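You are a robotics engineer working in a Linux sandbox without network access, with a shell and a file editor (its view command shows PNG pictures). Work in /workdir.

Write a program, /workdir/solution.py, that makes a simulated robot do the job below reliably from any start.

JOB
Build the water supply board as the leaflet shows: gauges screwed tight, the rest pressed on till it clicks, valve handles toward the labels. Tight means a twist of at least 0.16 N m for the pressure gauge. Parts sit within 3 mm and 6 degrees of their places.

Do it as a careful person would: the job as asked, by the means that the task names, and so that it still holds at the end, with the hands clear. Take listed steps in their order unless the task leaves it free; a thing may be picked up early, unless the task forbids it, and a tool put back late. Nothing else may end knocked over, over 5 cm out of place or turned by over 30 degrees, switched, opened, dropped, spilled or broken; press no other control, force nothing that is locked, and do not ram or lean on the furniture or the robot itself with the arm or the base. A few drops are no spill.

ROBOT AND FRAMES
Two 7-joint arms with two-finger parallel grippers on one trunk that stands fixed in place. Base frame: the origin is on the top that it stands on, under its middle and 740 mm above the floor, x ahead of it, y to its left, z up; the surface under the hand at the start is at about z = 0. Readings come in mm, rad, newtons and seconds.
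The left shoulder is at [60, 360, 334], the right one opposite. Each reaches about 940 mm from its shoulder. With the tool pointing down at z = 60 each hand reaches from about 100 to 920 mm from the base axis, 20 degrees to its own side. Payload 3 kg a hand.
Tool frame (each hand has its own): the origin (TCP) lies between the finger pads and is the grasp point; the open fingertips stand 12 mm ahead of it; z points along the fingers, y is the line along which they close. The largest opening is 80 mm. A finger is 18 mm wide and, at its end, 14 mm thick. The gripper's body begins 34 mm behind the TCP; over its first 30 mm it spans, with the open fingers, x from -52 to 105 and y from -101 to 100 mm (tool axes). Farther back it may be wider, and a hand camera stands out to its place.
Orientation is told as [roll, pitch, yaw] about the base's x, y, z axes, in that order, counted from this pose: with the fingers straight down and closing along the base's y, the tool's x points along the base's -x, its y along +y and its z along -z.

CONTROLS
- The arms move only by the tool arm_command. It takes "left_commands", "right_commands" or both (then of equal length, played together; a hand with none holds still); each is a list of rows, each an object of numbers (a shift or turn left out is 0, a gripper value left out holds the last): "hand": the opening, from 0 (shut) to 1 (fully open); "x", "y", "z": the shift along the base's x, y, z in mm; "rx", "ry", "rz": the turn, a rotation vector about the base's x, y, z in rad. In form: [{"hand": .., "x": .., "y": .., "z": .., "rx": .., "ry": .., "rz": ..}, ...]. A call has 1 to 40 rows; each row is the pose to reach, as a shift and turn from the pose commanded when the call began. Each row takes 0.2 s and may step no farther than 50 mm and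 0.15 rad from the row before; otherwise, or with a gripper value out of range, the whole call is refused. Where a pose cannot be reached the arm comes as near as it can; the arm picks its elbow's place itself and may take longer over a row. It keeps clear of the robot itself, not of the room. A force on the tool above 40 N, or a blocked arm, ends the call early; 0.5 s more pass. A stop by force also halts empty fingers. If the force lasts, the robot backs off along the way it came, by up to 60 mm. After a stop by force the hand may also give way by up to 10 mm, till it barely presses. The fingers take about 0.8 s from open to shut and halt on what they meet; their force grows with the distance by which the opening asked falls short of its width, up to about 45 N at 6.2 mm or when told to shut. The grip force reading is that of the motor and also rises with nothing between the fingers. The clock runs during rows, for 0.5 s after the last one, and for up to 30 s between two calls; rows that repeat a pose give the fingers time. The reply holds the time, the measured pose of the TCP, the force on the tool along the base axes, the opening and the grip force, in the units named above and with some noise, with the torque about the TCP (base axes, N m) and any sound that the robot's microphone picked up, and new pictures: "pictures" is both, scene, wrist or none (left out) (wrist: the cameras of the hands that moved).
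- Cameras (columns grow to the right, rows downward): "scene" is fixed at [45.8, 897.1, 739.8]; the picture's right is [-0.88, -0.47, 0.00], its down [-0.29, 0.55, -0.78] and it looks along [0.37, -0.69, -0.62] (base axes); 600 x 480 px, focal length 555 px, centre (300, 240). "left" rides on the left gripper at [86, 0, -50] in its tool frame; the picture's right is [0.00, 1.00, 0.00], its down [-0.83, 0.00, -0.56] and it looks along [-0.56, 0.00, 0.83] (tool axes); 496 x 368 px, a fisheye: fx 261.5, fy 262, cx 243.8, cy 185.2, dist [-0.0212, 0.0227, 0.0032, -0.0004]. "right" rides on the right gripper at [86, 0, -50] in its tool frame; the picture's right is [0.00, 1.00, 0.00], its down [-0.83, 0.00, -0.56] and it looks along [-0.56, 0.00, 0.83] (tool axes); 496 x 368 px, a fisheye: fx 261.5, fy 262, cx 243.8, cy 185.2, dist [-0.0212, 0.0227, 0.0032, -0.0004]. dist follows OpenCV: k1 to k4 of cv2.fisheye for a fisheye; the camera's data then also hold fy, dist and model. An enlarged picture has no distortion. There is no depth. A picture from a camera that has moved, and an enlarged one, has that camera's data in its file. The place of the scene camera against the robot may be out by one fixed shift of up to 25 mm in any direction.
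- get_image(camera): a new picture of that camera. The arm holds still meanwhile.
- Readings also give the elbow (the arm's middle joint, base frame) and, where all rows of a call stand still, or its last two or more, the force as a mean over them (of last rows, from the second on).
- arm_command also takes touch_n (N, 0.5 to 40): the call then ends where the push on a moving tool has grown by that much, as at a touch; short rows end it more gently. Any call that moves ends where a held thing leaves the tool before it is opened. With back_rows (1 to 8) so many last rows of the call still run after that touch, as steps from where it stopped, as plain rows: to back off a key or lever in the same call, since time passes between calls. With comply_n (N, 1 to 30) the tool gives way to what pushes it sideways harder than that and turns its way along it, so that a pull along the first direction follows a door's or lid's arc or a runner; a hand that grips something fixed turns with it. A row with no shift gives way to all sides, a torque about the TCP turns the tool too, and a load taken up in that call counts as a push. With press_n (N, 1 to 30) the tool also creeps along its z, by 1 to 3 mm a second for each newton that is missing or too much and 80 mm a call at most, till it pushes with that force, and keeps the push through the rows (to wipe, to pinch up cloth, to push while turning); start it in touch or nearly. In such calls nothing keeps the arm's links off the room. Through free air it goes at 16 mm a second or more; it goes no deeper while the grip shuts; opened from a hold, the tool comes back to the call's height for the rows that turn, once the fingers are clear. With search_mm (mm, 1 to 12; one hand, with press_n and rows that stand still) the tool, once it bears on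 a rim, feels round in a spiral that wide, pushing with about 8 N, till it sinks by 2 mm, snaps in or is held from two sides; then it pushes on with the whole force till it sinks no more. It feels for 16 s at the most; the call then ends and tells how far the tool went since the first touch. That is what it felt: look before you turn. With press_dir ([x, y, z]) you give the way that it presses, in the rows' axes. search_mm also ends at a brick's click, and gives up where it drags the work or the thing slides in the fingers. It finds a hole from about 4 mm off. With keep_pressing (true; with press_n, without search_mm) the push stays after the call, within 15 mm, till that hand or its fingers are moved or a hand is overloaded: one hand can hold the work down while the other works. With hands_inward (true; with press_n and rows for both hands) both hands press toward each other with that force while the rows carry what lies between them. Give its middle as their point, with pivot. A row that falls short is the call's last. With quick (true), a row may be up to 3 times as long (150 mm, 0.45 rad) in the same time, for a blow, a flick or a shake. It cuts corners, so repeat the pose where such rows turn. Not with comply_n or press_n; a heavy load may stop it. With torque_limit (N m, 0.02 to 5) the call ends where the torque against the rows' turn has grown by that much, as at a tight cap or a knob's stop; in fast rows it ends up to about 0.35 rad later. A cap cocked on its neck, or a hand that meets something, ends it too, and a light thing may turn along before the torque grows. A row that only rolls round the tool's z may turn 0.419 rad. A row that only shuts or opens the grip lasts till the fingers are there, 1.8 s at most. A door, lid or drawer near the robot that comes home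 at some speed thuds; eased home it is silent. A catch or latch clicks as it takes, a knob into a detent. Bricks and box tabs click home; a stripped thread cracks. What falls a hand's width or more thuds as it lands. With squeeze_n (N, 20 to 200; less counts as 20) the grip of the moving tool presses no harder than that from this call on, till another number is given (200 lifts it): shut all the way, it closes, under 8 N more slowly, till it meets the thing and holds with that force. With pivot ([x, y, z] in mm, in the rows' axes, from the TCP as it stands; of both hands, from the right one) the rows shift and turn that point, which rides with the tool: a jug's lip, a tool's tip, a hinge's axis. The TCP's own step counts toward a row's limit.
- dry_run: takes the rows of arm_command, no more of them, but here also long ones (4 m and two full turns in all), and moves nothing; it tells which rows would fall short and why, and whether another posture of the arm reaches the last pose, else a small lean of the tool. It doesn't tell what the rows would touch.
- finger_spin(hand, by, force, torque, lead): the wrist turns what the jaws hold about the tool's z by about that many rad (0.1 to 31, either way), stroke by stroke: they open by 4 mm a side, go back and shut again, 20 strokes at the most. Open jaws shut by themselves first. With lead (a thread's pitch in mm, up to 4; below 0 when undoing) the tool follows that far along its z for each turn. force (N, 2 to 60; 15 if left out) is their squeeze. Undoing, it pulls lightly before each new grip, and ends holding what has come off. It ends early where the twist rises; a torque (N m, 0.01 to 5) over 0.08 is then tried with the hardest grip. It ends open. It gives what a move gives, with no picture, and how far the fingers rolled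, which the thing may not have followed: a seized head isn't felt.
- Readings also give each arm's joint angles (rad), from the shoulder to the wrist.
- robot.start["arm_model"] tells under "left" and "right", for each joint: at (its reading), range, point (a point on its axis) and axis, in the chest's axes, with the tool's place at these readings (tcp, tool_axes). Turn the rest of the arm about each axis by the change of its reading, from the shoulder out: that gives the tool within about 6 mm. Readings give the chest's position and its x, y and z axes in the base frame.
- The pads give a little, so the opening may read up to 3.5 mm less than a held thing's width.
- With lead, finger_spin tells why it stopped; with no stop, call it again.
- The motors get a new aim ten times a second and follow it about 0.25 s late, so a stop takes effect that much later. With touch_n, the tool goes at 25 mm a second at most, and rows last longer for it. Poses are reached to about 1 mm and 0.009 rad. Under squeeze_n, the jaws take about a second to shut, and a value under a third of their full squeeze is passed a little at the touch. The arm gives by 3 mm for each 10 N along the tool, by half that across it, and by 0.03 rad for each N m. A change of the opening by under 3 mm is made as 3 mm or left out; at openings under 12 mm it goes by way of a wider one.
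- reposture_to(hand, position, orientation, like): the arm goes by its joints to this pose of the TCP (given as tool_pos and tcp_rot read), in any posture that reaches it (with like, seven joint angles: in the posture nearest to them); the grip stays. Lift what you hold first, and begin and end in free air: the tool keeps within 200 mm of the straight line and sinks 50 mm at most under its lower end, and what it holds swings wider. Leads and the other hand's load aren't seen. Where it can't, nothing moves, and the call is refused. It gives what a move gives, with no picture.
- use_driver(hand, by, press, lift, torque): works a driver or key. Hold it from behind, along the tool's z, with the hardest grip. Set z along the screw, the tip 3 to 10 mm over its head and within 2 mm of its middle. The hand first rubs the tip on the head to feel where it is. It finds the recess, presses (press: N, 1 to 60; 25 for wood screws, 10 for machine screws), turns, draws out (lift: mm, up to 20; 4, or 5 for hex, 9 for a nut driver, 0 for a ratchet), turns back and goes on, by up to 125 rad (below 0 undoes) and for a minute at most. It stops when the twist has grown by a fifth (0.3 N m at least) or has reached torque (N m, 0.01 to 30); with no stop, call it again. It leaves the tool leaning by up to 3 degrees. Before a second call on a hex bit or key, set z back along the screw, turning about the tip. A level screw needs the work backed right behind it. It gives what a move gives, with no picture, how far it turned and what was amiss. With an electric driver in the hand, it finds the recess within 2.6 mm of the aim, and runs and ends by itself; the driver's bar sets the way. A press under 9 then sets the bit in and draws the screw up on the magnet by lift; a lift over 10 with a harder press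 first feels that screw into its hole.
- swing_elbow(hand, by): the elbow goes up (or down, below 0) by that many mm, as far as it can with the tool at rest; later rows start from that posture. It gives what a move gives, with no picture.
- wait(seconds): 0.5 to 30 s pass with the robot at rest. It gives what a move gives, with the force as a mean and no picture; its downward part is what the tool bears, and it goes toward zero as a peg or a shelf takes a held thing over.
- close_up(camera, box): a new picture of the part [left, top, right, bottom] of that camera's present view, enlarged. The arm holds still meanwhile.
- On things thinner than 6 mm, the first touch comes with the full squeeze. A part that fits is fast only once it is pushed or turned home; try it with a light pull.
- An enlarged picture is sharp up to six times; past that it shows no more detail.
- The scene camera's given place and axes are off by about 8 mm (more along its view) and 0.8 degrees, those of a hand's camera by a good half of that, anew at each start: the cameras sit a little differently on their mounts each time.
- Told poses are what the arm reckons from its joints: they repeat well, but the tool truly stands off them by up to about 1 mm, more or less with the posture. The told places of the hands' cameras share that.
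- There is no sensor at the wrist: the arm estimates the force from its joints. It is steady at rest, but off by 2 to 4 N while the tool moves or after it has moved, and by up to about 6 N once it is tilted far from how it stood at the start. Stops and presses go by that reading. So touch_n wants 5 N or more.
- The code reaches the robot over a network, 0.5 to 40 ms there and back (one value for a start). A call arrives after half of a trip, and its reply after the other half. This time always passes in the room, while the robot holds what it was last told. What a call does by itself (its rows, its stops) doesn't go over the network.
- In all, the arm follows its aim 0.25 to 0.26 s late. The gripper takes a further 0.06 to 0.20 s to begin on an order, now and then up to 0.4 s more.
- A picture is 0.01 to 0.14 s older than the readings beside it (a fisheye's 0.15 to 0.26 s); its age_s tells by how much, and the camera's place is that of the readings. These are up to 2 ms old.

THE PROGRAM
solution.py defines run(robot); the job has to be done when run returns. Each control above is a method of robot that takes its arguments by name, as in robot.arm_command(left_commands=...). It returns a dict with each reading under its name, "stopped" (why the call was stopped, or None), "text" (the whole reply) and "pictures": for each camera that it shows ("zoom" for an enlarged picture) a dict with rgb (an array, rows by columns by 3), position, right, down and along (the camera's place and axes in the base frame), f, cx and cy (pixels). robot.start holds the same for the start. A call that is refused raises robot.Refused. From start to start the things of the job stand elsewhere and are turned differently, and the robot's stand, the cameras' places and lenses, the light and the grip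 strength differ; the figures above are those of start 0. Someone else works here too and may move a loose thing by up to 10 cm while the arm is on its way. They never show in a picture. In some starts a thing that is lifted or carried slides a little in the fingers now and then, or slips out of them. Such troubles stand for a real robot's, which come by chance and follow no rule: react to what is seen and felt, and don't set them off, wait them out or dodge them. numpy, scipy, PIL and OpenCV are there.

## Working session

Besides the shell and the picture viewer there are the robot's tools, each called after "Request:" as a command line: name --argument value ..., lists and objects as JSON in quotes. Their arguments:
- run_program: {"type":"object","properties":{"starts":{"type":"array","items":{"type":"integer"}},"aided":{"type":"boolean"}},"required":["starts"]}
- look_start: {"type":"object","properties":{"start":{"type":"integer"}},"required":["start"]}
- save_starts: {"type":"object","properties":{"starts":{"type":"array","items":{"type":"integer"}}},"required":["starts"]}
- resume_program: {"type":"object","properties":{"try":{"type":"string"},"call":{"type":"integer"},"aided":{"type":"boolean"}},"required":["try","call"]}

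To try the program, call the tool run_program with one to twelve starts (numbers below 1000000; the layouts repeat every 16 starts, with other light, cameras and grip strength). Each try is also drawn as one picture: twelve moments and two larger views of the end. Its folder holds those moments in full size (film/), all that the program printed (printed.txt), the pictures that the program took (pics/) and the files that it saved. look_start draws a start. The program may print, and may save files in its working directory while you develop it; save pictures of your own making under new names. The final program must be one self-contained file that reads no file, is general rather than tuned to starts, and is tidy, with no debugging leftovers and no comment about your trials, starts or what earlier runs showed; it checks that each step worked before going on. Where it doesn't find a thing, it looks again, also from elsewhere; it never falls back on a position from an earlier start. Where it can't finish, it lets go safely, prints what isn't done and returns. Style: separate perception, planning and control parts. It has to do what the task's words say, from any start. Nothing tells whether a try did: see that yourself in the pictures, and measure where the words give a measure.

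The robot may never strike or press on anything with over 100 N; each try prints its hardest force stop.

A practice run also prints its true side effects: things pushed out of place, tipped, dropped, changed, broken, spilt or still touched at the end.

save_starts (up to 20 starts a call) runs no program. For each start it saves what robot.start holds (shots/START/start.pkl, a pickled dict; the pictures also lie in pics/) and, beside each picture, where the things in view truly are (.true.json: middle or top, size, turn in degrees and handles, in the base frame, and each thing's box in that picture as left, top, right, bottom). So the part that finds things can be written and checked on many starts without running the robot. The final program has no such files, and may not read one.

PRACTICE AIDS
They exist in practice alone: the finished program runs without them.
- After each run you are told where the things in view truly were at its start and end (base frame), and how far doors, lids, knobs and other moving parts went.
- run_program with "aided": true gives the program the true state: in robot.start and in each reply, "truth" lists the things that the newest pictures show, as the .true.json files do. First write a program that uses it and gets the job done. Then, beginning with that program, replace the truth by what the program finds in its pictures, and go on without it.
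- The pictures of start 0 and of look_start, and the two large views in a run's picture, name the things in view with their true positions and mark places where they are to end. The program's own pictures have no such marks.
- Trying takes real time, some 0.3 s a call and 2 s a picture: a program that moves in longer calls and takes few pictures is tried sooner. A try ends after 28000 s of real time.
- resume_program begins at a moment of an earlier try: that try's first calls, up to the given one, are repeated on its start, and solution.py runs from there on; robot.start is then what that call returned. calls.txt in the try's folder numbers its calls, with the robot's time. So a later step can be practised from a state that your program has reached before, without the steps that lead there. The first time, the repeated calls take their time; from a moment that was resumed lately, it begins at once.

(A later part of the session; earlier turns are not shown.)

```bash
cd /workdir; cat src/35_perception.py src/50_control.py
```

```text
# ======================================================================================================
# Perception: finding the board and the parts
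# ======================================================================================================

WOOD = np.array([0.19, 0.0, -0.26])
BARE_WOOD = np.stack(np.meshgrid(np.linspace(-30, -5, 12), np.linspace(-160, 160, 60), [BOARD_TOP]), -1)[:, :, 0]


def match(body, turns, plan, evidence, palette, heights=(0.0,)):
    """Tries a body in each orientation all over the plan.

    evidence holds, for each view, its eye and a picture on the plan that speaks for (above zero) or against
    each colour of the palette. heights are those tried for the body's lowest point.
    Returns (score, pose) for each orientation, best first; the score is an area.
    """
    corners = body.corners()
    middle = (corners.min(0) + corners.max(0)) / 2
    count = int(1.35 * np.linalg.norm(corners - middle, axis=1).max() / plan.step) + 2
    padded = [cv2.copyMakeBorder(e, *[count] * 4, cv2.BORDER_CONSTANT) for _, e in evidence]
    lookups, found = {}, []
    for orientation in turns:
        rest = round((carry(orientation, middle)[2] - carry(orientation, corners)[:, 2].min()) / 2) * 2
        centred = orientation @ pose(-middle)
        placed = body.moved(pose(plan.centre) @ centred)
        maps = [cv2.matchTemplate(picture, plan.draw(placed, eye, palette, count).astype(np.float32), cv2.TM_CCORR)
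                for (eye, _), picture in zip(evidence, padded)]
        best = (-np.inf, None)
        for height in heights:
            z = rest + height
            if z not in lookups:
                places = plan.points * (1, 1, 0) + z * UP
                lookups[z] = places, [(plan.cell(places, eye) + plan.count).astype(np.float32) for eye, _ in evidence]
            places, cells = lookups[z]
            total = sum(cv2.remap(m, c, None, cv2.INTER_LINEAR) for m, c in zip(maps, cells))
            _, score, _, (column, row) = cv2.minMaxLoc(total)
            score *= plan.step ** 2 / len(maps) * (1 - 0.001 * height)
            if score > best[0]:
                best = (score, pose(places[row, column]) @ centred)
        found.append(best)
    return sorted(found, key=lambda entry: -entry[0])


def find_board(view):
    """The rough pose of the board from its wood and its coloured labels, or None."""
    plan = Plan((330, 0, BOARD_TOP), 420, 4)
    seen, palette = plan.colours(view), ('wood', 'red', 'blue')
    evidence = np.stack([seen['wood'] - 0.5, 6 * seen['red'], 6 * seen['blue'] + seen['paper']], -1)
    evidence = (evidence * view.shows(plan.points)[..., None]).astype(np.float32)
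    turns = [turn(UP, yaw) for yaw in np.arange(-60, 61, 2) * DEG]
    score, T = match(BOARD_BASE + BOARD_LABELS, turns, plan, [(view.eye, evidence)], palette)[0]
    return shift(z=-T[2, 3]) @ T if score > 20000 else None


def calibrate(board, views):
    """Finds the board's pose and each camera's true pose and colour cast from views of the labels.

    The finger pads, which must be open in the views, tie each camera to its hand.

    Returns the pose and how well each view agrees with it.
    """
    cameras = list({id(view.calibration): view.calibration for view in views}.values())
    for camera in cameras:
        wood = [np.log(view.sample(carry(board, BARE_WOOD), 1.0) + 6.0).reshape(-1, 3)
                for view in views if view.calibration is camera]
        logs = np.concatenate(wood)
        camera.cast = np.median(logs - logs[:, 1:2], axis=0) - WOOD

    def placed(x):
        for camera, offset in zip(cameras, x[4:].reshape(-1, 6)):
            camera.offset = offset.copy()
        for view in views + bare:
            view.update()
        return board @ pose(x[:3]) @ turn(UP, x[3])

    def misfit(x):
        motion = placed(x) @ back
        return np.concatenate([e.misfit(motion) for e in labels] + [e.misfit(np.eye(4)) for e in pads])

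    bare = [view.uncovered() for view in views]
    spread = np.array([20, 20, 0.3, 0.1] + [5, 5, 10, 0.01, 0.01, 0.01] * len(cameras))
    x = np.r_[np.zeros(4), np.concatenate([camera.offset for camera in cameras])]
    for span in (16, 13, 9, 6, 4, 3, 2, 1.5, 1.5):
        back = inverse(placed(x))
        found = [find_edges(BOARD_LABELS.moved(placed(x)), BOARD_BASE.moved(placed(x)), view, span, 4)
                 for view in views]
        labels = [e for e in found if e]
        pads = [find_edges(OPEN_PADS.moved(view.tool), NOTHING, view, min(span, 3), 1.5) for view in bare if span < 5]
        pads = [e for e in pads if e]
        x = solve(misfit, *edge_weights(labels + pads, span), x, spread)
    board = placed(x)
    return board, [agreement(e, board @ back) if e else 0.0 for e in found]


PART_COLOURS = ('brass', 'bore', 'copper', 'red', 'blue', 'black', 'white', 'wood')
DOUBT = 0.4


class Patch:
    """What some views show of a square of the bench, less what the known things account for."""

    def __init__(self, centre, half, step, views, known):
        self.plan, self.eyes = Plan(centre, half, step), [view.eye for view in views]
        self.evidence = []
        for view in views:
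            open_to_view = view.shows(self.plan.points)
            if open_to_view.any():
                open_to_view[open_to_view] = ~view.hides(self.plan.points[open_to_view])
            self.evidence.append({colour: (likeness - np.float32(DOUBT)) * open_to_view
                                  for colour, likeness in self.plan.colours(view).items() if colour in PART_COLOURS})
        self.discount(known)

    def merge(self):
        """Lays the views together, as if all were seen from straight above."""
        stacks = {colour: np.array([evidence[colour] for evidence in self.evidence]) for colour in PART_COLOURS}
        self.evidence = [{colour: (stack.sum(0) / (stack != 0).sum(0).clip(1, None)).astype(np.float32)
                          for colour, stack in stacks.items()}]
        self.eyes = [self.plan.centre + 1e5 * UP]
        return self

    def masks(self, body):
        for eye, evidence in zip(self.eyes, self.evidence):
            yield cv2.dilate(self.plan.draw(body, eye, ('any',)), np.ones((3, 3), np.uint8)) > 0, evidence

    def discount(self, body):
        near = body.near(self.plan.centre, 1.5 * self.plan.count * self.plan.step + 40)
        for mask, evidence in self.masks(Body(s for s in near.solids if s.colour != 'wood')):
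            for picture in evidence.values():
                picture[mask] = 0

    def forget(self, body, colours):
        for mask, evidence in self.masks(body):
            for colour in colours:
                evidence[colour][mask] = -DOUBT

    def amount(self, colour):
        """The largest area of a colour that any view shows."""
        return max((evidence[colour] > 0).sum() for evidence in self.evidence) * self.plan.step ** 2

    def search(self, kind, turns):
        """The best score and pose for a kind of part in each of these orientations, best first."""
        pictures = [(eye, np.stack([evidence[c] * weight for c, weight in kind.colours.items()], -1))
                    for eye, evidence in zip(self.eyes, self.evidence)]
        return match(kind.body, turns, self.plan, pictures, tuple(kind.colours), (0, 5, 10, 16))

    def confirms(self, part):
        """Whether a part's colours show where they should: one of them plainly, and all but white, which may lie
        in the shade, a little."""
        palette = tuple(part.kind.colours)
        counts, sums = np.full(len(palette), 1e-3), np.zeros(len(palette))
        for eye, evidence in zip(self.eyes, self.evidence):
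            pictures = np.stack([evidence[colour] for colour in palette], -1)
            masks = self.plan.draw(part.body, eye, palette) * (pictures != 0)
            counts += masks.sum((0, 1))
            sums += (masks * (pictures + DOUBT)).sum((0, 1))
        shares = {colour: total / count for colour, total, count in zip(palette, sums, counts)
                  if count * self.plan.step ** 2 > 100 * len(self.eyes)}
        return (max(shares.get('brass', 0), shares.get('white', 0)) > 0.5
                and all(share > 0.22 for colour, share in shares.items() if colour not in ('white', 'copper')))


def settle(part, known):
    """Sets a part down on the bench or the wood under it; one that is round is turned to have its x on top."""
    corners = part.body.corners()
    gaps = corners[:, 2].copy()
    for solid in known.solids:
        if solid.colour == 'wood':
            over = (np.abs(carry(inverse(solid.frame), corners)) < solid.half - 3)[:, :2].all(1)
            gaps[over] = np.minimum(gaps, corners[:, 2] - solid.corners[:, 2].max())[over]
    if abs(gaps.min()) < 7:
        part.pose = shift(z=-gaps.min()) @ part.pose
    if part.kind.is_round:
        part.pose = part.pose @ turn(UP, heading(part.pose[2]))
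    return part


def refine(part, views, known):
    """Finds how a part rests near where it is thought to be. Returns None if the views don't bear it out."""
    kind = part.kind
    patch = Patch(part.centre, 1.2 * kind.radius + 10, max(1.2, kind.radius / 60), views, known)
    near = known.near(part.centre, kind.radius + 30)
    ranked = patch.search(kind, [pose(axes=part.pose[:3, :3]) @ lean for lean in kind.leans] or kind.rests)
    if ranked[0][0] <= 0:
        return None
    fits = [fit_pose(kind.body, T, views, near, (6, 6, 3, 0.001, 0.001, 0.3))
            for score, T in ranked[:6] if score > 0.6 * ranked[0][0]]
    score, T = ranked[0]
    for _ in range(6):
        better = patch.search(kind, [pose(axes=T[:3, :3]) @ turn(axis, side * 6 / kind.radius)
                                     for axis in np.eye(3)[:2 if kind.is_round else 3] for side in (1, -1)])[0]
        if better[0] < 1.01 * score:
            break
        score, T = better
    starts = [T, max(fits, key=lambda fit: fit[1])[0]]
    leaning = [fit_pose(kind.body, start, views, near, (6, 6, 4, 0.2, 0.2, 0.2)) for start in starts]
    doubt = 0.06 if kind in FITTINGS else 0.15
    part = Part(kind, *max(fits + [(T, agreed - doubt) for T, agreed in leaning], key=lambda fit: fit[1]))
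    return settle(part, near) if part.certainty > 0.3 and patch.confirms(part) else None


def clear_views(body, views, count=3):
    """The few views that together show a body best."""
    points = body.centres
    merits = np.array([(view.shows(points) & ~view.hides(points)) * unit(view.eye - points)[:, 2] ** 3
                       / view.grain(points.mean(0)) for view in views])
    sights = unit(np.array([view.eye for view in views]) - points.mean(0))
    need, chosen = np.ones(len(points)), []
    while len(chosen) < count and (merits @ need).max() > 0:
        best = np.argmax(merits @ need)
        need[merits[best] > 0] /= 3
        merits[sights @ sights[best] > np.cos(12 * DEG)] /= 10
        merits[best] = 0
        chosen.append(views[best])
    return chosen


def find_parts(patch, views, known, kinds):
    """The parts of these kinds that a patch shows."""
    found = []
    for kind in kinds:
        last = np.inf
        for _ in range(6):
            if any(patch.amount(colour) < 50 for colour in kind.colours if colour in ROW_X):
                break
            score, T = patch.search(kind, kind.rests)[0]
            if score < kind.least_score or np.isclose(score, last):
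                break
            rough, last = Part(kind, T), score
            best = clear_views(rough.body, views, 5 if kind in HEADERS.values() else 3)
            part = refine(rough, best, known) if best else None
            if part:
                known += part.body
                found.append(part)
            elif kind is not STOP:
                patch.forget(rough.body, set(kind.colours) - {'brass'})
                continue
            patch.discount((part or rough).body)
    return found


def find_pegboard(patch, views, known):
    """The pose of the pegboard, from its wood, or None."""
    seen = patch.evidence[0]
    evidence = (np.maximum(seen['wood'], seen['brass'] / 2) * (known.distance(patch.plan.points) > 3))[..., None]
    turns = [turn(UP, yaw) for yaw in np.arange(-90, 90, 4) * DEG]
    score, T = match(PEGBOARD_PLATE, turns, patch.plan, [(patch.eyes[0], evidence)], ('wood',))[0]
    if score < 8000:
        return None
    return fit_pose(PEGBOARD_PLATE, shift(z=-T[2, 3]) @ T, clear_views(PEGBOARD.moved(T), views, 5), known,
                    (10, 10, 0.01, 1e-4, 1e-4, 0.1), (10, 6, 4, 3))[0]


def fit_held(part, tool, views, others):
    """The pose of a held part, which lies centred between the pads, and how well the views agree."""
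    closing = tool[:3, 1]
    axes = np.roll(axes_from(closing, part.pose[:3, 2] + 0.01 * tool[:3, 2]), -1, axis=1)
    spin = 0.001 if part.kind.is_round else 0.2
    fits = [fit_pose(part.kind.body, part.pose, views, others, (4, 1.5, 5, 0.002, swing, spin), spans, axes)
            for swing, spans in ((0.002, (7, 5, 3, 2, 1.2)), (0.2, (12, 8, 5, 3, 2, 1.2)))]
    return fits[1] if fits[1][1] > fits[0][1] + 0.05 else fits[0]


def find_seat(bench, place, view, held=NOTHING):
    """The pose of a place as one view shows it: by the header that it is on, or else by the board's labels."""
    header = bench.fitted.get(HEADER_PLACES[place.row]) if place.kind in FITTINGS else None
    if header:
        marks, others = header.body.near(bench.seat(place)[:3, 3], 15), bench.things([header])
    else:
        marks = BOARD_LABELS.moved(bench.board)
        others = sum((part.body for part in bench.fitted.values()), BOARD_BASE.moved(bench.board))
    error, score = fit_pose(marks, np.eye(4), [view], others + held, (1.5, 1.5, 0.01, 1e-4, 1e-4, 0.003), (3, 2, 1.2))
    return (error if score > 0.25 else np.eye(4)) @ bench.seat(place)


class Tile:
    """A square of the bench and the enlarged pictures taken of it."""

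    def __init__(self, centre, half, furniture):
        self.centre, self.half, self.views = centre, half, []
        points = Plan(centre, half - 10, (half - 10) / 2.999).points.reshape(-1, 3)
        self.points = points[furniture.distance(points) > 12]
        self.times_seen = np.zeros(len(self.points))

    def holds(self, point, border=0):
        return np.abs(point - self.centre)[:2].max() < self.half + border

    def unseen(self):
        return self.points[self.times_seen < 2]

    def is_seen(self):
        return len(self.unseen()) <= 2

    def gains_by(self, view):
        """Whether an enlargement of this view would add much."""
        sight, points = view.eye - self.centre, self.unseen()
        if self.is_seen() or unit(sight)[2] < np.sin(52 * DEG) or not view.shows(self.centre, 70):
            return False
        return (all(angle_between(sight, other.eye - self.centre) > 22 * DEG for other in self.views)
                and np.mean(view.shows(points) & ~view.hides(points)) > 0.8)

    def add(self, view):
        self.views.append(view)
        self.times_seen += view.shows(self.points) & ~view.hides(self.points)

    def parts(self, views, known, kinds):
        """The parts of these kinds that lie in the square. The views, which may be others', serve to pose them."""
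        patch = Patch(self.centre, self.half + 45, 2.5, self.views[:4], known)
        return [part for part in find_parts(patch, views, known, kinds) if self.holds(part.centre, 10)]


# ======================================================================================================
# Control
# ======================================================================================================

class Setback(Exception):
    """A step didn't go as planned. where is the spot that needs another look, if there is one."""

    def __init__(self, message, where=None):
        super().__init__(message)
        self.where = where


class Refusal(Setback):
    """The robot refused a call."""


class Rig:
    """The robot, its latest readings, and the number of clicks that it has heard."""

    def __init__(self, robot):
        self.robot, self.readings, self.clicks, self.arms = robot, dict(robot.start), 0, {}
        self.arms = {hand: Arm(self, hand) for hand in HANDS}

    def call(self, control, **arguments):
        try:
            reply = getattr(self.robot, control)(**arguments)
        except self.robot.Refused as refusal:
            raise Refusal(f'{control} was refused: {refusal}') from refusal
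        self.readings.update(reply)
        self.clicks += any(sound in str(reply.get('heard')) for sound in ('snap', 'click'))
        for arm in self.arms.values():
            arm.check_hold()
        return reply

    def body(self):
        return sum((arm_body(arm.hand, arm.joints) + hand_body(arm.opening).moved(arm.pose)
                    for arm in self.arms.values()), TRUNK)


class Arm:
    """One arm with its hand and camera, and the kind of part that it holds, by which grasp."""

    def __init__(self, rig, hand):
        self.rig, self.hand = rig, hand
        self.load, self.grasp = None, None
        self.trail, self.way = [], None
        self.calibration, self.chance = Calibration(), np.random.default_rng(0)
        self.lens = View(rig.call('get_image', camera=hand)['pictures'][hand], np.eye(4), self.calibration)

    def reading(self, name):
        return np.array(self.rig.readings[f'{self.hand}_{name}'], float)

    @property
    def pose(self):
        axes = Rotation.from_euler('xyz', self.reading('tcp_rot')).as_matrix()
        return pose(self.reading('tool_pos'), axes) @ FINGERS_DOWN

    @property
    def joints(self):
        return self.reading('joint angles')

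    @property
    def opening(self):
        return float(self.reading('grip_width'))

    @property
    def part(self):
        return Part(self.load, self.pose @ inverse(self.grasp.local))

    def picture(self, scenery=NOTHING):
        reply = self.rig.call('get_image', camera=self.hand)
        return View(reply['pictures'][self.hand], self.pose, self.calibration, self.rig.body() + scenery)

    def sight(self, scenery=NOTHING):
        """The camera as it now stands, without a new picture."""
        self.lens.tool, self.lens.cover = self.pose, self.rig.body() + scenery
        self.lens.update()
        return self.lens

    def close_up(self, centre, half, scenery=NOTHING):
        """A picture of all within half of a point, enlarged unless that fills the view."""
        middle = self.sight().project(centre).clip(20, self.lens.size - 20)
        radius = self.lens.focal[0] * np.arctan(half / np.linalg.norm(centre - self.lens.eye))
        if radius > 175:
            return self.picture(scenery)
        box = np.r_[(middle - radius).clip(0, None), np.minimum(middle + radius, self.lens.size)]
        reply = self.rig.call('close_up', camera=self.hand, box=[int(round(edge)) for edge in box])
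        return View(reply['pictures']['zoom'], self.pose, self.calibration, self.rig.body() + scenery)

    def check_hold(self):
        if self.load and self.opening < 3:
            lost, self.load = self.part, None
            raise Setback(f'the {lost.kind.name} slipped out of the {self.hand} hand', lost.centre)

    def command(self, rows, **options):
        return self.rig.call('arm_command', **{f'{self.hand}_commands': rows}, **options)

    def rows(self, path, step):
        """Rows that lead the tool straight through the poses, at most step apart."""
        start, rows = self.pose, []
        for a, b in zip([start, *path], path):
            move, rotation = difference(a, b)
            count = int(max(np.linalg.norm(move), 200 * np.linalg.norm(rotation)) / step) + 1
            for share in np.arange(1, count + 1) / count:
                T = pose(share * move + a[:3, 3]) @ turn(rotation, share) @ pose(axes=a[:3, :3])
                values = np.concatenate(difference(start, T)).tolist()
                rows.append(dict(zip(('x', 'y', 'z', 'rx', 'ry', 'rz'), values)))
        return rows

    def can_follow(self, path):
        reply = self.rig.call('dry_run', **{f'{self.hand}_commands': self.rows(path, 30)})
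        return not any('fall short' in key for key in reply)

    def short_of(self, T):
        return np.linalg.norm(T[:3, 3] - self.pose[:3, 3])

    def move(self, *path, step=20):
        """Goes straight through the poses in free air. A jolt as it lifts off something doesn't end that."""
        for _ in range(4):
            start, rows = self.pose, self.rows(path, step)
            stopped = self.command(rows + rows[-1:])['stopped']
            if stopped and rows[0]['z'] > 1 and self.short_of(start) < 4:
                continue
            if stopped or self.short_of(path[-1]) < 1.5:
                break
            path = path[-1:]
        if self.short_of(path[-1]) > 8:
            raise Setback(f'the {self.hand} hand was held up')

    def feel(self, T, force=8):
        """Goes slowly toward a pose, till it touches something. Returns how far it stopped short."""
        self.command(self.rows([T], max(2.5, self.short_of(T) / 36)), touch_n=force)
        return self.short_of(T)

    def rise_to(self, height):
        self.move(shift(z=height - self.pose[2, 3]) @ self.pose)

    def leave(self):
        """Goes back up the way by which it came down."""
        if self.way:
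            entry, over, _ = self.way.poses
            lifted = above(self.pose, max(0.0, over[2, 3] - self.pose[2, 3]))
            self.move(lifted, pose(entry[:3, 3], lifted[:3, :3]))
            self.way = None

    def travel(self, space, goal):
        """Goes by its joints to a posture. Returns whether it got there."""
        for attempt in range(4):
            route = space.route(self.joints, goal, self.chance, direct=attempt == 0)
            if route is None:
                return False
            for start, end in zip([self.joints, *route], route):
                self.trail.append(self.joints)
                if not self.swing(start, end):
                    break
            else:
                return True
        return False

    def step_back(self):
        """Retraces its last swing. Returns whether there was one."""
        return bool(self.trail) and self.swing(self.joints, self.trail.pop())

    def swing(self, start, end):
        """Goes from one posture to another in short steps. Returns whether it could keep to that line."""
        line = np.linspace(start, end, int(np.abs(end - start).max() / 0.8) + 2)
        for last, posture in zip(line, line[1:]):
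            if np.ptp(ball_centres(self.hand, np.array([self.joints, last])), axis=0).max() > 55:
                return False
            T = tool_pose(self.hand, posture)
            try:
                reply = self.rig.call('reposture_to', hand=self.hand, position=T[:3, 3].tolist(),
                                      orientation=roll_pitch_yaw(T @ FINGERS_DOWN).tolist(), like=posture.tolist())
            except Refusal:
                return False
            if reply['stopped'] and self.short_of(T) > 10:
                raise Setback(f'the {self.hand} arm was stopped: {reply["stopped"]}')
        return True

    def open(self, opening):
        self.load = None
        if abs(opening - self.opening) > 1.5:
            self.command([{'hand': min(opening / 80, 1.0)}])

    def shut(self):
        """Shuts the fingers with their whole force."""
        self.command([{'hand': 0.0}] * 2)

    def take(self, part, grasp):
        """Feels its way to a part, and grips it."""
        T = grasp.tool(part)
        if self.feel(T) > 2.5:
            raise Setback(f'the {self.hand} hand touched something on its way to the {part.kind.name}', part.centre)
        self.shut()
        width = self.opening
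        if not -3.5 < width - grasp.width < 3.5 + 24 * abs(grasp.skew):
            self.open(grasp.opening)
            raise Setback(f'the {self.hand} hand shut to {width:.0f} mm on the {part.kind.name}', part.centre)
        if width > grasp.width + 3.5:
            grasp = replace(grasp, local=inverse(part.pose) @ T, width=width, upright=False)
        self.load, self.grasp = part.kind, replace(grasp, skew=0.0, spare=12.0)

    def let_go(self):
        """Lowers what it holds till that bears on something, lets go and rises clear."""
        start = self.pose
        self.feel(shift(z=-start[2, 3]) @ start, 10)
        self.open(self.grasp.opening)
        self.move(pose(start[:3, 3], self.pose[:3, :3]))

    def press(self, force, seconds, **options):
        """Presses straight down."""
        self.command([{'z': 0.0}] * int(seconds / 0.2), press_n=force, press_dir=[0, 0, -1], **options)

    def shove(self, depth):
        """Adds a short push to a press, for what takes more than a steady press may give."""
        self.command([{'z': -depth}, {'z': -depth}, {'z': 3.0}])

    def ease(self):
        """Takes the push off what the tool bears on."""
        for _ in range(3):
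            push = self.reading('force')[2]
            if push < 6:
                return
            self.command([{'z': 0.3 * (push - 2)}])

    def screw(self, angle, torque):
        """Screws what stands between the fingers in, or out. Returns how far it turned, and whether it got tight."""
        self.load, turned = None, 0.0
        for _ in range(4):
            reply = self.rig.call('finger_spin', hand=self.hand, by=angle - turned, force=20, torque=torque,
                                  lead=np.copysign(GAUGE_PITCH, angle))
            turned += np.copysign(float(reply.get('fingers rolled', 0)), angle)
            if reply['stopped'] or abs(turned) > abs(angle) - 0.2:
                break
        return turned, 'rose to the torque' in reply['text']

    def twist(self, angle, torque):
        """Turns slowly about the vertical, unless that takes more than the torque."""
        T = self.pose
        T[:3] = np.c_[turn(UP, angle)[:3, :3] @ T[:3, :3], T[:3, 3]]
        self.command(self.rows([T], 4), torque_limit=torque)
```

```bash
cd /workdir; cat src/40_planning.py
```

```text
# ======================================================================================================
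# Planning
# ======================================================================================================

class Bench:
    """What is known of the workplace."""

    def __init__(self, board):
        self.board = board
        self.pegboard = NOTHING
        self.loose = []
        self.fitted = {}

    def seat(self, place):
        return self.board @ shift(ROW_X[place.row], 0, CLIP_FLOOR) @ place.seat

    def missing(self, kind):
        """How many parts of a kind are still needed and not yet found."""
        needed = sum(place.kind is kind and place not in self.fitted for place in PLACES)
        return max(0, needed - sum(part.kind is kind for part in self.loose))

    def furniture(self):
        return (LEAFLET + NEXT_BENCH).moved(self.board)

    def things(self, but=()):
        """All that lies on the bench."""
        parts = [part for part in [*self.fitted.values(), *self.loose] if part not in but]
        return sum((part.body for part in parts), (BOARD_BASE + BOARD_LABELS).moved(self.board) + self.pegboard)

    def obstacles(self, but=()):
        return self.things(but) + self.furniture() + BENCH_TOP.moved(self.board)

    def lane(self):
        """Where things are carried: so that one that slips doesn't fall far, nor off the bench."""
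        return Body([block('', *zip(BENCH_LOW + 50, BENCH_HIGH - 50), (0, 300))]).moved(self.board)

    def finished(self):
        """The parts as they will stand on the finished board."""
        return sum((place.kind.body.moved(self.seat(place)) for place in PLACES), NOTHING)

    def grid(self, pitch, border):
        """Points spread over the bench top."""
        xs, ys = (np.linspace(low + border, high - border, int(round((high - low - 2 * border) / pitch)) + 1)
                  for low, high in zip(BENCH_LOW, BENCH_HIGH))
        return carry(self.board, np.array([(x, y, 0) for y in ys for x in xs]))


JOINT_WEIGHT = np.array([1.2, 1.2, 0.8, 0.8, 0.5, 0.5, 0.3])
HOME = np.array([0.0, -0.45, 0.0, 2.2, 0.0, 1.35, 0.0])
PARKED = np.array([0.45, -0.3, -1.3, 1.9, 0.0, 1.44, 0.0])
ROOM_LOW, ROOM_HIGH = np.array([-330, -880, 0]), np.array([950, 880, 1150])
MARGIN = 12


def joint_distance(a, b):
    return np.linalg.norm((a - b) * JOINT_WEIGHT, axis=-1)


def strain(joints):
    """How awkward a posture is: joints near their ends, or the elbow and the forearm twisted."""
    return (0.15 / (to_end(joints) + 0.02)).sum(-1) + 0.25 * joints[..., 2] ** 2 + 0.1 * joints[..., 4] ** 2


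@dataclass
class Way:
    """Poses for the tool to go straight through, and the posture in which the arm starts on them."""
    poses: list
    posture: np.ndarray
    cost: float


class Space:
    """The room of one arm while the other rests.

    In transit all of the arm stays above the floor height, and its load within the lane.
    """

    def __init__(self, hand, obstacles, other_joints=PARKED, lane=NOTHING, floor=68):
        self.hand, self.lane, self.floor = hand, lane, floor
        solids = (obstacles + MAST + FEET[OTHER[hand]]).solids
        self.tall = Body(s for s in solids if s.corners[:, 2].max() > floor)
        self.low = Body(s for s in solids if floor / 2 < s.corners[:, 2].max() <= floor)
        self.other = ball_centres(OTHER[hand], other_joints)
        self.load = np.zeros((0, 3))

    def beside(self, other_joints):
        space = copy.copy(self)
        space.other = ball_centres(OTHER[self.hand], other_joints)
        return space

    def carrying(self, kind, grasp):
        space = copy.copy(self)
        space.load = carry(inverse(grasp.local), kind.samples)
        return space

    def room(self, joints, in_transit=True):
        """For each posture, the least distance from the arm to anything; at work, the hand doesn't count."""
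        centres = np.concatenate([ball_centres(self.hand, joints), carry(tool_pose(self.hand, joints), self.load)], 1)
        radii, links = np.r_[BALL_RADII, [10] * len(self.load)], np.r_[BALL_LINKS, [8] * len(self.load)]
        chosen = links < (9 if in_transit else 8)
        centres, radii, links = centres[:, chosen], radii[chosen], links[chosen]
        gaps = np.minimum((centres - ROOM_LOW).min(-1), (ROOM_HIGH - centres).min(-1))
        floor = self.floor - MARGIN if in_transit else self.floor / 2 - MARGIN
        gaps[:, links > 2] = np.minimum(gaps, centres[..., 2] - floor)[:, links > 2]
        for mine, body in ((links > 0, self.tall), (links > 4, FEET[self.hand]),
                           (links == 8, COLUMNS) if in_transit else (links > 2, self.low)):
            gaps[:, mine] = np.minimum(gaps[:, mine], body.distance(centres[:, mine], 120))
        for mine, theirs, their_radii in ((links >= 7, centres[:, links <= 3], radii[links <= 3]),
                                          (links > 2, self.other[None], BALL_RADII)):
            apart = np.linalg.norm(centres[:, mine, None] - theirs[:, None], axis=-1) - their_radii
            gaps[:, mine] = np.minimum(gaps[:, mine], apart.min(-1))
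        return (gaps - radii).min(1)

    def stray(self, joints):
        """For each posture, how far the load is outside its lane."""
        if not len(self.load):
            return np.zeros(len(joints))
        return self.lane.distance(carry(tool_pose(self.hand, joints), self.load.mean(0)), 500).clip(0, None)

    def reach(self, poses, near, from_transit=True):
        """The best way for the tool to go straight through the poses, or None."""
        options = postures(self.hand, poses[0])
        if len(options):
            options = options[self.room(options, from_transit) > (MARGIN if from_transit else MARGIN / 2)]
        if not len(options):
            return None
        latest, cost = options, strain(options)
        for T in poses[1:]:
            further = postures(self.hand, T, 144)
            if not len(further):
                return None
            steps = joint_distance(latest[:, None], further)
            latest = further[steps.argmin(1)]
            blocked = (steps.min(1) > 0.8) | (self.room(latest, in_transit=False) < MARGIN / 2)
            cost = cost + strain(latest) / len(poses) + 100 * blocked
        cost = np.where(cost < 10, cost + joint_distance(options, near), np.inf)
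        return Way(poses, options[cost.argmin()], cost.min()) if cost.min() < np.inf else None

    def route(self, start, goal, chance, direct=True):
        """Postures to pass through, the goal last, or None."""
        ends = np.array([start, goal])
        tight, leeway = self.room(ends) - 2, self.stray(ends).max() + 15

        def free(a, b):
            steps = np.linspace(a, b, int(joint_distance(a, b) / 0.03) + 3)
            margin = (tight + 40 * joint_distance(steps[:, None], ends)).min(1).clip(None, MARGIN)
            return (self.room(steps) > margin).all() and self.stray(steps).max() < leeway

        if direct and free(start, goal):
            return [goal]
        for scatter in (0.15, 0.3, 0.45, 0.6):
            along, homeward = chance.uniform(-0.3, 1.3, (250, 1)).clip(0, 1), chance.uniform(0, 1, (250, 1))
            vias = start + along * (goal - start)
            vias += homeward * (HOME - vias) * (0.5, 1, 1, 1, 1, 1, 0) + chance.normal(0, scatter, vias.shape)
            vias = vias.clip(JOINT_LOW + 0.15, JOINT_HIGH - 0.15)
            nodes = np.concatenate([ends, vias[(self.room(vias) > 3 * MARGIN) & (self.stray(vias) < leeway)][:45]])
            way = shortest_way(nodes, free)
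            if way:
                return way
            leeway += 60
        return None


def shortest_way(nodes, free):
    """The nodes that lead from the first to the second, in steps that are free; or None."""
    lengths = joint_distance(nodes[:, None], nodes) + 0.2
    lengths[0, 1] = lengths[1, 0] = 0
    checked = set()
    for _ in range(150):
        before = dijkstra(lengths, indices=0, return_predecessors=True)[1]
        if before[1] < 0:
            break
        way = [1]
        while way[0]:
            way.insert(0, before[way[0]])
        for a, b in zip(way, way[1:]):
            if (a, b) not in checked and not free(nodes[a], nodes[b]):
                lengths[a, b] = lengths[b, a] = 0
                break
            checked.add((a, b))
        else:
            return list(nodes[way[1:]])
    return None


def plan_look(space, near, points, distance, blockers, earlier=(), azimuths=range(0, 360, 30), elevations=(56, 72)):
    """A posture from which the hand's camera sees the points, from another side than the earlier eyes did."""
    target, options = points.mean(0), []
    for azimuth, elevation in itertools.product(azimuths, elevations):
        level = carry(turn(UP, azimuth * DEG), EX)
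        outward = level * np.cos(elevation * DEG) + UP * np.sin(elevation * DEG)
        eye = target + distance * outward
        if eye[0] < 70:
            continue
        apart = min([angle_between(outward, other - target) for other in earlier], default=np.pi)
        fault = 12 * blockers.blocks(eye, points).mean() + 8 * ramp(apart, 55 * DEG, 10 * DEG)
        for roll in (0, 50, -50):
            camera = pose(eye, axes_from(-outward, np.cross(level, UP))) @ turn(UP, roll * DEG)
            options.append((fault + abs(roll) / 100, camera @ inverse(CAMERA_MOUNT)))
    best = (np.inf, None)
    for fault, T in sorted(options, key=lambda option: option[0]):
        way = space.reach([T], near) if fault + 1 < best[0] else None
        if way and fault + way.cost < best[0]:
            best = (fault + way.cost, way.posture)
    return best[1]


@dataclass(eq=False)
class Grasp:
    """The tool's pose in a part's frame, the point that the fingers shut on and the width that they find there.

    The fingers come down turned by the skew, and as a rule turn the part straight as they shut.
    """
    local: np.ndarray
    point: tuple
    width: float
    upright: bool = False
    merit: float = 0.0
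    spare: float = 12.0
    skew: float = 0.0

    @property
    def opening(self):
        return self.width + self.spare + 24 * abs(self.skew)

    def tool(self, part):
        T = part.pose @ self.local
        if not self.skew:
            return T
        pivot = carry(part.pose, self.point)
        return pose(pivot) @ turn(UP, self.skew) @ pose(-pivot) @ T


@lru_cache(maxsize=None)
def hand_skin(opening):
    """Points on the fingers, and on the rest of the hand."""
    solids = hand_body(opening).solids
    return Body(solids[:4]).skin(6), Body(solids[4:]).skin(14)


def clearance(poses, points, obstacles, reach):
    """For each pose, the least distance from the points to the obstacles; below zero it is only rough."""
    room = obstacles.distance(carry(poses, points[::11]), reach).min(1)
    room[room > 0] = obstacles.distance(carry(poses[room > 0], points), reach).min(1)
    return room


def hand_room(poses, opening, obstacles):
    """For each tool pose, the least distance to the obstacles from the fingers and from the rest of the hand."""
    rooms = [clearance(poses.reshape(-1, 4, 4), points, obstacles, 15) for points in hand_skin(round(opening))]
    return np.reshape(rooms, (2, *poses.shape[:-2]))


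def upright_grasps(kind):
    """The grasps from above by which a part can be fitted.

    Those are best that show the camera a valve's handle. On a header the hand may lean, to give the arm room.
    """
    point, width = kind.upright
    yaws, leans = (range(-165, 181, 15), [0]) if kind in FITTINGS else ((0, 180), (0, 20, -20))
    return [Grasp(pose(point) @ turn(EY, lean * DEG) @ turn(UP, (yaw + 180) * DEG) @ FINGERS_DOWN, point, width, True,
                  10.0 - abs(lean) / 7 - (0 if kind.is_round else abs(yaw) / 90)) for yaw in yaws for lean in leans]


@lru_cache(maxsize=64)
def side_grasps(kind, up):
    """All other grasps that come down steeply enough on a part, in whose frame the vertical is up."""
    angles = np.arange(0, 360, 7.5) * DEG
    rays = np.stack([np.cos(angles), np.sin(angles), 0 * angles], 1)
    across = [(np.cross(UP, ray), ray * np.sin(lean) + UP * np.cos(lean))
              for ray in rays[::2] for lean in angles[:25:2]]
    along = [(UP, ray) for ray in rays]
    grasps = []
    for holds, ways, base in ((kind.grips, across, 0.0), (kind.pinches, along, -3.0)):
        ways = [(closing, outward) for closing, outward in ways
                if outward @ up > np.cos(50 * DEG) and abs(closing @ up) < np.sin(33 * DEG)]
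        for (rank, (point, width)), (closing, outward), flip, rise in itertools.product(
                enumerate(holds), ways, (1, -1), (3.5, 7, 10)):
            local = pose(point + rise * outward, axes_from(-outward, flip * np.cross(outward, closing)))
            merit = base - 0.25 * rank - 0.035 * rise ** 2 - 3 * angle_between(outward, up) - 4 * abs(closing @ up)
            grasps.append(Grasp(local, point, width, merit=merit))
    return grasps


def cramped_grasps(part, obstacles):
    """Grasps for a lying part in a tight spot, found by varying those that leave the most room for their lean."""
    chance, up = np.random.default_rng(0), unit(part.pose[2, :3] * (1, 1, 0))
    low, high = np.array([(-55 * DEG, 55 * DEG), (-28 * DEG, 28 * DEG), (3, 10), (-5, 5)]).T
    holds = [(hold, UP) for hold in part.kind.grips] + [(hold, np.cross(up, UP)) for hold in part.kind.pinches]
    for ((point, width), across), flip in itertools.product(holds, (1, -1)):
        level = pose(point, axes_from(-up, flip * across))
        trials = chance.uniform(low, high, (300, 4))
        for _ in range(6):
            grasps = [Grasp(level @ turn(EY, lean) @ shift(aside, 0, -rise), point, width, skew=skew,
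                            merit=-4 * abs(skew) - 0.2 * rise) for lean, skew, rise, aside in trials]
            fingers, rest = hand_room(np.array([grasp.tool(part) for grasp in grasps]), width + 15, obstacles)
            merits = np.minimum(np.minimum(fingers + 2, rest), 6) + [0.3 * grasp.merit for grasp in grasps]
            order = np.argsort(-merits)
            best = order[np.sort(np.unique(np.round(trials[order, 0] / (3 * DEG)), return_index=True)[1])][:10]
            if merits[best[0]] < -12:
                break
            scatter = chance.normal(0, 0.07, (len(best), 15, 4)) * (high - low)
            trials = np.r_[trials[best], (trials[best, None] + scatter).reshape(-1, 4).clip(low, high)]
        yield from (grasps[k] for k in best)


def candidate_grasps(part, obstacles):
    """Batches of grasps for a resting part, the plainest first."""
    plain = [grasp for grasp in upright_grasps(part.kind) if grasp.tool(part)[2, 2] < -np.cos(50 * DEG)]
    plain += side_grasps(part.kind, tuple(part.pose[2, :3].round(2)))
    yield plain
    if part.kind in FITTINGS and abs(part.pose[2, 2]) < 0.5:
        yield [replace(grasp, skew=skew) for grasp in plain for skew in (-18 * DEG, 18 * DEG)]
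        yield list(cramped_grasps(part, obstacles))
        yield [replace(grasp, skew=skew) for grasp in plain for skew in (-35 * DEG, 35 * DEG)]


def above(T, height=45):
    """The pose from which the tool comes down to another: as straight above it as the pads allow."""
    closing = T[:3, 1]
    return pose(height * unit(UP - closing[2] * closing)) @ T


def free_grasps(part, obstacles, grasps, is_wanted):
    """Those of the grasps that are wanted and for which the hand has room, best first."""
    body, found = part.body, []
    for opening in {round(grasp.opening) for grasp in grasps}:
        group = [grasp for grasp in grasps if round(grasp.opening) == opening]
        poses = np.array([grasp.tool(part) for grasp in group])
        rest = clearance(poses, hand_skin(0)[1], obstacles, 13)
        group, poses, rest = list(itertools.compress(group, rest > 2)), poses[rest > 2], rest[rest > 2]
        for spare in (12, 7) if group else ():
            points = hand_skin(round(replace(group[0], spare=spare).opening))[0]
            fingers = clearance(poses, points, obstacles, 4)
            merits = 1.2 * np.minimum(fingers, 3.3) + 0.4 * np.minimum(rest, 12) + 0.25 * spare
            found += [replace(group[k], merit=group[k].merit + merits[k], spare=spare)
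                      for k in np.flatnonzero(fingers > 0.8)]
    obstacles = obstacles + body
    for grasp in filter(is_wanted, sorted(found, key=lambda grasp: -grasp.merit)):
        T = grasp.tool(part)
        if (hand_room(T, grasp.opening + 6 - grasp.spare, body) > (1, 3)).all():
            if hand_room(np.array([above(T, height) for height in (12, 26, 45)]), grasp.opening, obstacles).min() > 0.8:
                yield grasp


def taking_grasps(grasps, held, margin=2.0):
    """Those of the grasps by which the other hand can take over a part so held, best first.

    Fingers that close across the giver's are best: between them the two pairs of pads set the part straight.
    """
    if not grasps:
        return []
    poses = inverse(held.local) @ np.array([grasp.local for grasp in grasps])
    giver = hand_body(held.width) + Body(hand_body(held.width + 12).solids[:4])
    fingers, rest = np.min([hand_room(shift(z=-away) @ poses @ shift(z=-back), opening, giver)
                            for opening, back, away in ((grasps[0].width, 0, 0), (grasps[0].width, 0, -20),
                                                        (grasps[0].opening, 0, 0), (grasps[0].opening, 20, 0))], 0)
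    merits = (np.minimum(fingers, 4) + 0.2 * np.minimum(rest, 15) - 5 * np.abs(poses[:, 1, 1])
              + [grasp.merit for grasp in grasps])
    return [grasps[k] for k in np.argsort(-merits, kind='stable') if fingers[k] > margin and rest[k] > 3 * margin]


ENTRIES = [65 * UP, 40 * UP] + [carry(turn(UP, bearing * DEG), offset) for offset in ((90, 0, 65), (170, 0, 45))
                                for bearing in range(0, 360, 45)] + [15 * UP]


def plan_way_down(space, T, opening, obstacles, near=HOME):
    """A clear way down to a tool pose, from where the arm can swing with the space's load; or None."""
    over = above(T)
    if not space.reach([over, T], near, from_transit=False):
        return None
    for offset in ENTRIES:
        line = np.array([pose(share * offset) @ over for share in np.linspace(1, 0.15, 7)])
        way = space.reach([line[0], over, T], near)
        if way and min(hand_room(line, opening, obstacles).min(), obstacles.distance(carry(line, space.load)).min()) > 3:
            return way
    return None


def plan_seatings(bench, space, grasp, place, near=HOME):
    """Ways to bring a held part down on its place."""
    obstacles = bench.obstacles([bench.fitted.get(place)]) + KEEP_OFF
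    space = space.carrying(place.kind, grasp)
    for yaw in range(0, 360, 30) if place.kind.is_round else (0,):
        T = bench.seat(place) @ turn(UP, yaw * DEG) @ grasp.local
        way = hand_room(T, grasp.opening, obstacles).min() > 1.5 and plan_way_down(space, T, grasp.opening, obstacles, near)
        if way:
            yield way


def seating_grasps(bench, place):
    """For each hand, the upright grasps with which it reaches a place most at ease."""
    grasps, found = upright_grasps(place.kind), {}
    for hand in HANDS:
        space = Space(hand, bench.obstacles())
        costs = np.array([min((way.cost for way in plan_seatings(bench, space, grasp, place)), default=np.inf)
                          for grasp in (grasps[:1] if place.kind.is_round else grasps)])
        found[hand] = list(itertools.compress(grasps, itertools.cycle(costs < costs.min() + 1.6)))
    return found


@dataclass
class Pick:
    hand: str
    part: Part
    grasp: Grasp
    way: Way

    def resembles(self, other):
        move, rotation = difference(self.way.poses[-1], other.way.poses[-1])
        return self.hand == other.hand and np.linalg.norm(move) < 12 and np.linalg.norm(rotation) < 20 * DEG


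def plan_picks(part, obstacles, finals=None):
    """Ways to pick up a part, best first.

    With finals, the grasps by which each hand can fit it, only those that are one of them or lead to one.
    """
    def attitude(hand, grasp):
        return hand, grasp.point, grasp.upright, *grasp.tool(part)[:3, :2].round(3).flat

    def serves(hand, grasp):
        if attitude(hand, grasp) in out_of_reach:
            return False
        if finals is None:
            return True
        if grasp.upright:
            return any(np.allclose(grasp.local, final.local) for final in finals[hand])
        alike = (hand, *grasp.local[2].round(1), np.linalg.norm(grasp.local[:2, 3]).round(1))
        if alike not in passable:
            passable[alike] = part.kind in FITTINGS and bool(taking_grasps(finals[OTHER[hand]], grasp))
        return passable[alike]

    spaces = {hand: Space(hand, obstacles) for hand in HANDS if from_arm(hand, part.centre) < 930}
    obstacles, passable, out_of_reach = obstacles + KEEP_OFF, {}, set()
    nearby = obstacles.near(part.centre, 330)
    for grasps in candidate_grasps(part, nearby):
        useful = free_grasps(part, nearby, grasps, lambda grasp: any(serves(hand, grasp) for hand in spaces))
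        for grasp in itertools.islice(useful, 150):
            ways = {hand: plan_way_down(spaces[hand].carrying(part.kind, grasp), grasp.tool(part), grasp.opening,
                                        obstacles) for hand in spaces if serves(hand, grasp)}
            out_of_reach.update(attitude(hand, grasp) for hand, way in ways.items() if not way)
            for hand in sorted(filter(ways.get, ways), key=lambda hand: ways[hand].cost):
                yield Pick(hand, part, grasp, ways[hand])


def from_arm(hand, points):
    return np.linalg.norm((points - arm_base(hand)[:3, 3])[..., :2], axis=-1)


def nearer_hand(point):
    return 'left' if point[1] > 0 else 'right'


def gets_shut_in(bench, part):
    """Whether a loose fitting would be in the way of the finished board, or out of reach beside it."""
    finished = bench.finished()
    gap = finished.distance(carry(part.pose, part.kind.samples), 200).min()
    if part.kind not in FITTINGS or gap > 150:
        return False
    return gap < 10 or not any(plan_picks(part, bench.obstacles(bench.loose) + finished))


@dataclass
class Meeting:
    giving: Way
    taking: Way
    grasp: Grasp


STAND_OFF = shift(z=-70)


def plan_meetings(bench, giver, held, finals, near):
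    """Ways for the hands to meet over the bench, so that the other takes a part upright; best first."""
    taker, obstacles = OTHER[giver], bench.obstacles()
    spots = bench.grid(90, 130)
    over_board = BOARD_BASE.moved(bench.board).distance(spots) < 40
    faults = np.abs(spots - (380, 0, 0)) @ (1 / 250, 1 / 300, 0) + 1.2 * over_board
    faults += 10 * ((bench.furniture() + TRUNK).distance(spots, 150) < 130)
    options = []
    for (rank, grasp), k, yaw, tip, height in itertools.product(
            enumerate(taking_grasps(finals, held)[:4]), np.argsort(faults)[:8],
            (0, 30, -30, 60, -60), (0, 25, -25), (175, 260)):
        fault = faults[k] + 0.6 * rank + abs(yaw) / 90 + abs(tip) / 60 + height / 120
        options.append((fault, grasp, pose(spots[k] + height * UP) @ turn(UP, yaw * DEG) @ turn(EX, tip * DEG)))
    options.sort(key=lambda option: option[0])
    spaces = {hand: Space(hand, obstacles) for hand in HANDS}
    for batch in range(0, len(options), 60):
        found = []
        for fault, grasp, spot in options[batch:batch + 60]:
            a, b = held.local[:3, 2], grasp.local[:3, 2]
            between = pose(grasp.local[:3, 3], axes_from(a + b + 0.01 * held.local[:3, 0], a - b))
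            T = spot @ pose(axes=axes_from(-UP, -SIDE[giver] * EY)) @ inverse(between)
            giving = spaces[giver].reach([T @ held.local, T @ held.local @ STAND_OFF], near)
            taking = giving and spaces[taker].beside(giving.posture).reach(
                [T @ grasp.local @ STAND_OFF, T @ grasp.local], HOME)
            if taking:
                found.append((fault + giving.cost + taking.cost, Meeting(giving, taking, grasp)))
        yield from (meeting for _, meeting in sorted(found, key=lambda entry: entry[0])[:3])


def resting_attitude(kind, grasp):
    """The orientation in which a part can be put down that leaves the tool the most upright."""
    outward = -grasp.local[:3, 2]
    rests = kind.rests
    if kind.is_round:
        rests = [rest @ turn(UP, heading(rest[2]) - heading(outward)) for rest in rests]
    return max(rests, key=lambda rest: rest[2, :3] @ outward - 0.2 * (0.2 < abs(rest[2, 2]) < 0.9))


def plan_put_downs(bench, space, kind, grasp, start, finals):
    """Ways to lay a held part on a free spot of the bench: those first from where it can go to its place."""
    spots, obstacles, lane = bench.grid(45, 110), bench.obstacles() + KEEP_OFF, bench.lane()
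    around = bench.things() + bench.finished() + bench.furniture() + TRUNK
    room = around.distance(spots + 12 * UP, 110)
    cramped = ramp((bench.furniture() + MAST).distance(spots + 12 * UP, 200), 170, 0)
    space, rest = space.carrying(kind, grasp), resting_attitude(kind, grasp) @ pose(-kind.middle)
    rest = shift(z=-carry(rest, kind.body.corners())[:, 2].min()) @ rest
    pickers = [hand for hand in HANDS if finals[hand if rest[2, 2] > 0.7 else OTHER[hand]]] or HANDS
    farthest = np.maximum(from_arm(space.hand, spots), np.min([from_arm(hand, spots) for hand in pickers], 0))
    awkward = ramp(COLUMNS.distance(spots, 300), 260, 60) + 4 * ramp(farthest, 730, 900)
    order, spare = np.argsort(np.linalg.norm(spots - start, axis=1) / 25 + 80 * (cramped + awkward) - room), []
    for gap, spot in itertools.product((15, 5), spots[order]):
        ways = []
        for yaw in range(0, 360, 30):
            T = pose(spot) @ turn(UP, yaw * DEG) @ rest
            tool, samples = T @ grasp.local, carry(T, kind.samples)
            if (around.distance(samples).min() > gap and lane.distance(samples).max() < 1
                    and hand_room(tool, grasp.opening, obstacles)[1] > 4):
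                ways.append(plan_way_down(space, tool, grasp.opening, obstacles))
        for way in sorted(filter(None, ways), key=lambda way: way.cost)[:2]:
            laid = Part(kind, way.poses[-1] @ inverse(grasp.local))
            if len(spare) > 11 or any(plan_picks(laid, bench.obstacles() + bench.finished(), finals)):
                yield way
            else:
                spare.append(way)
    yield from spare
```

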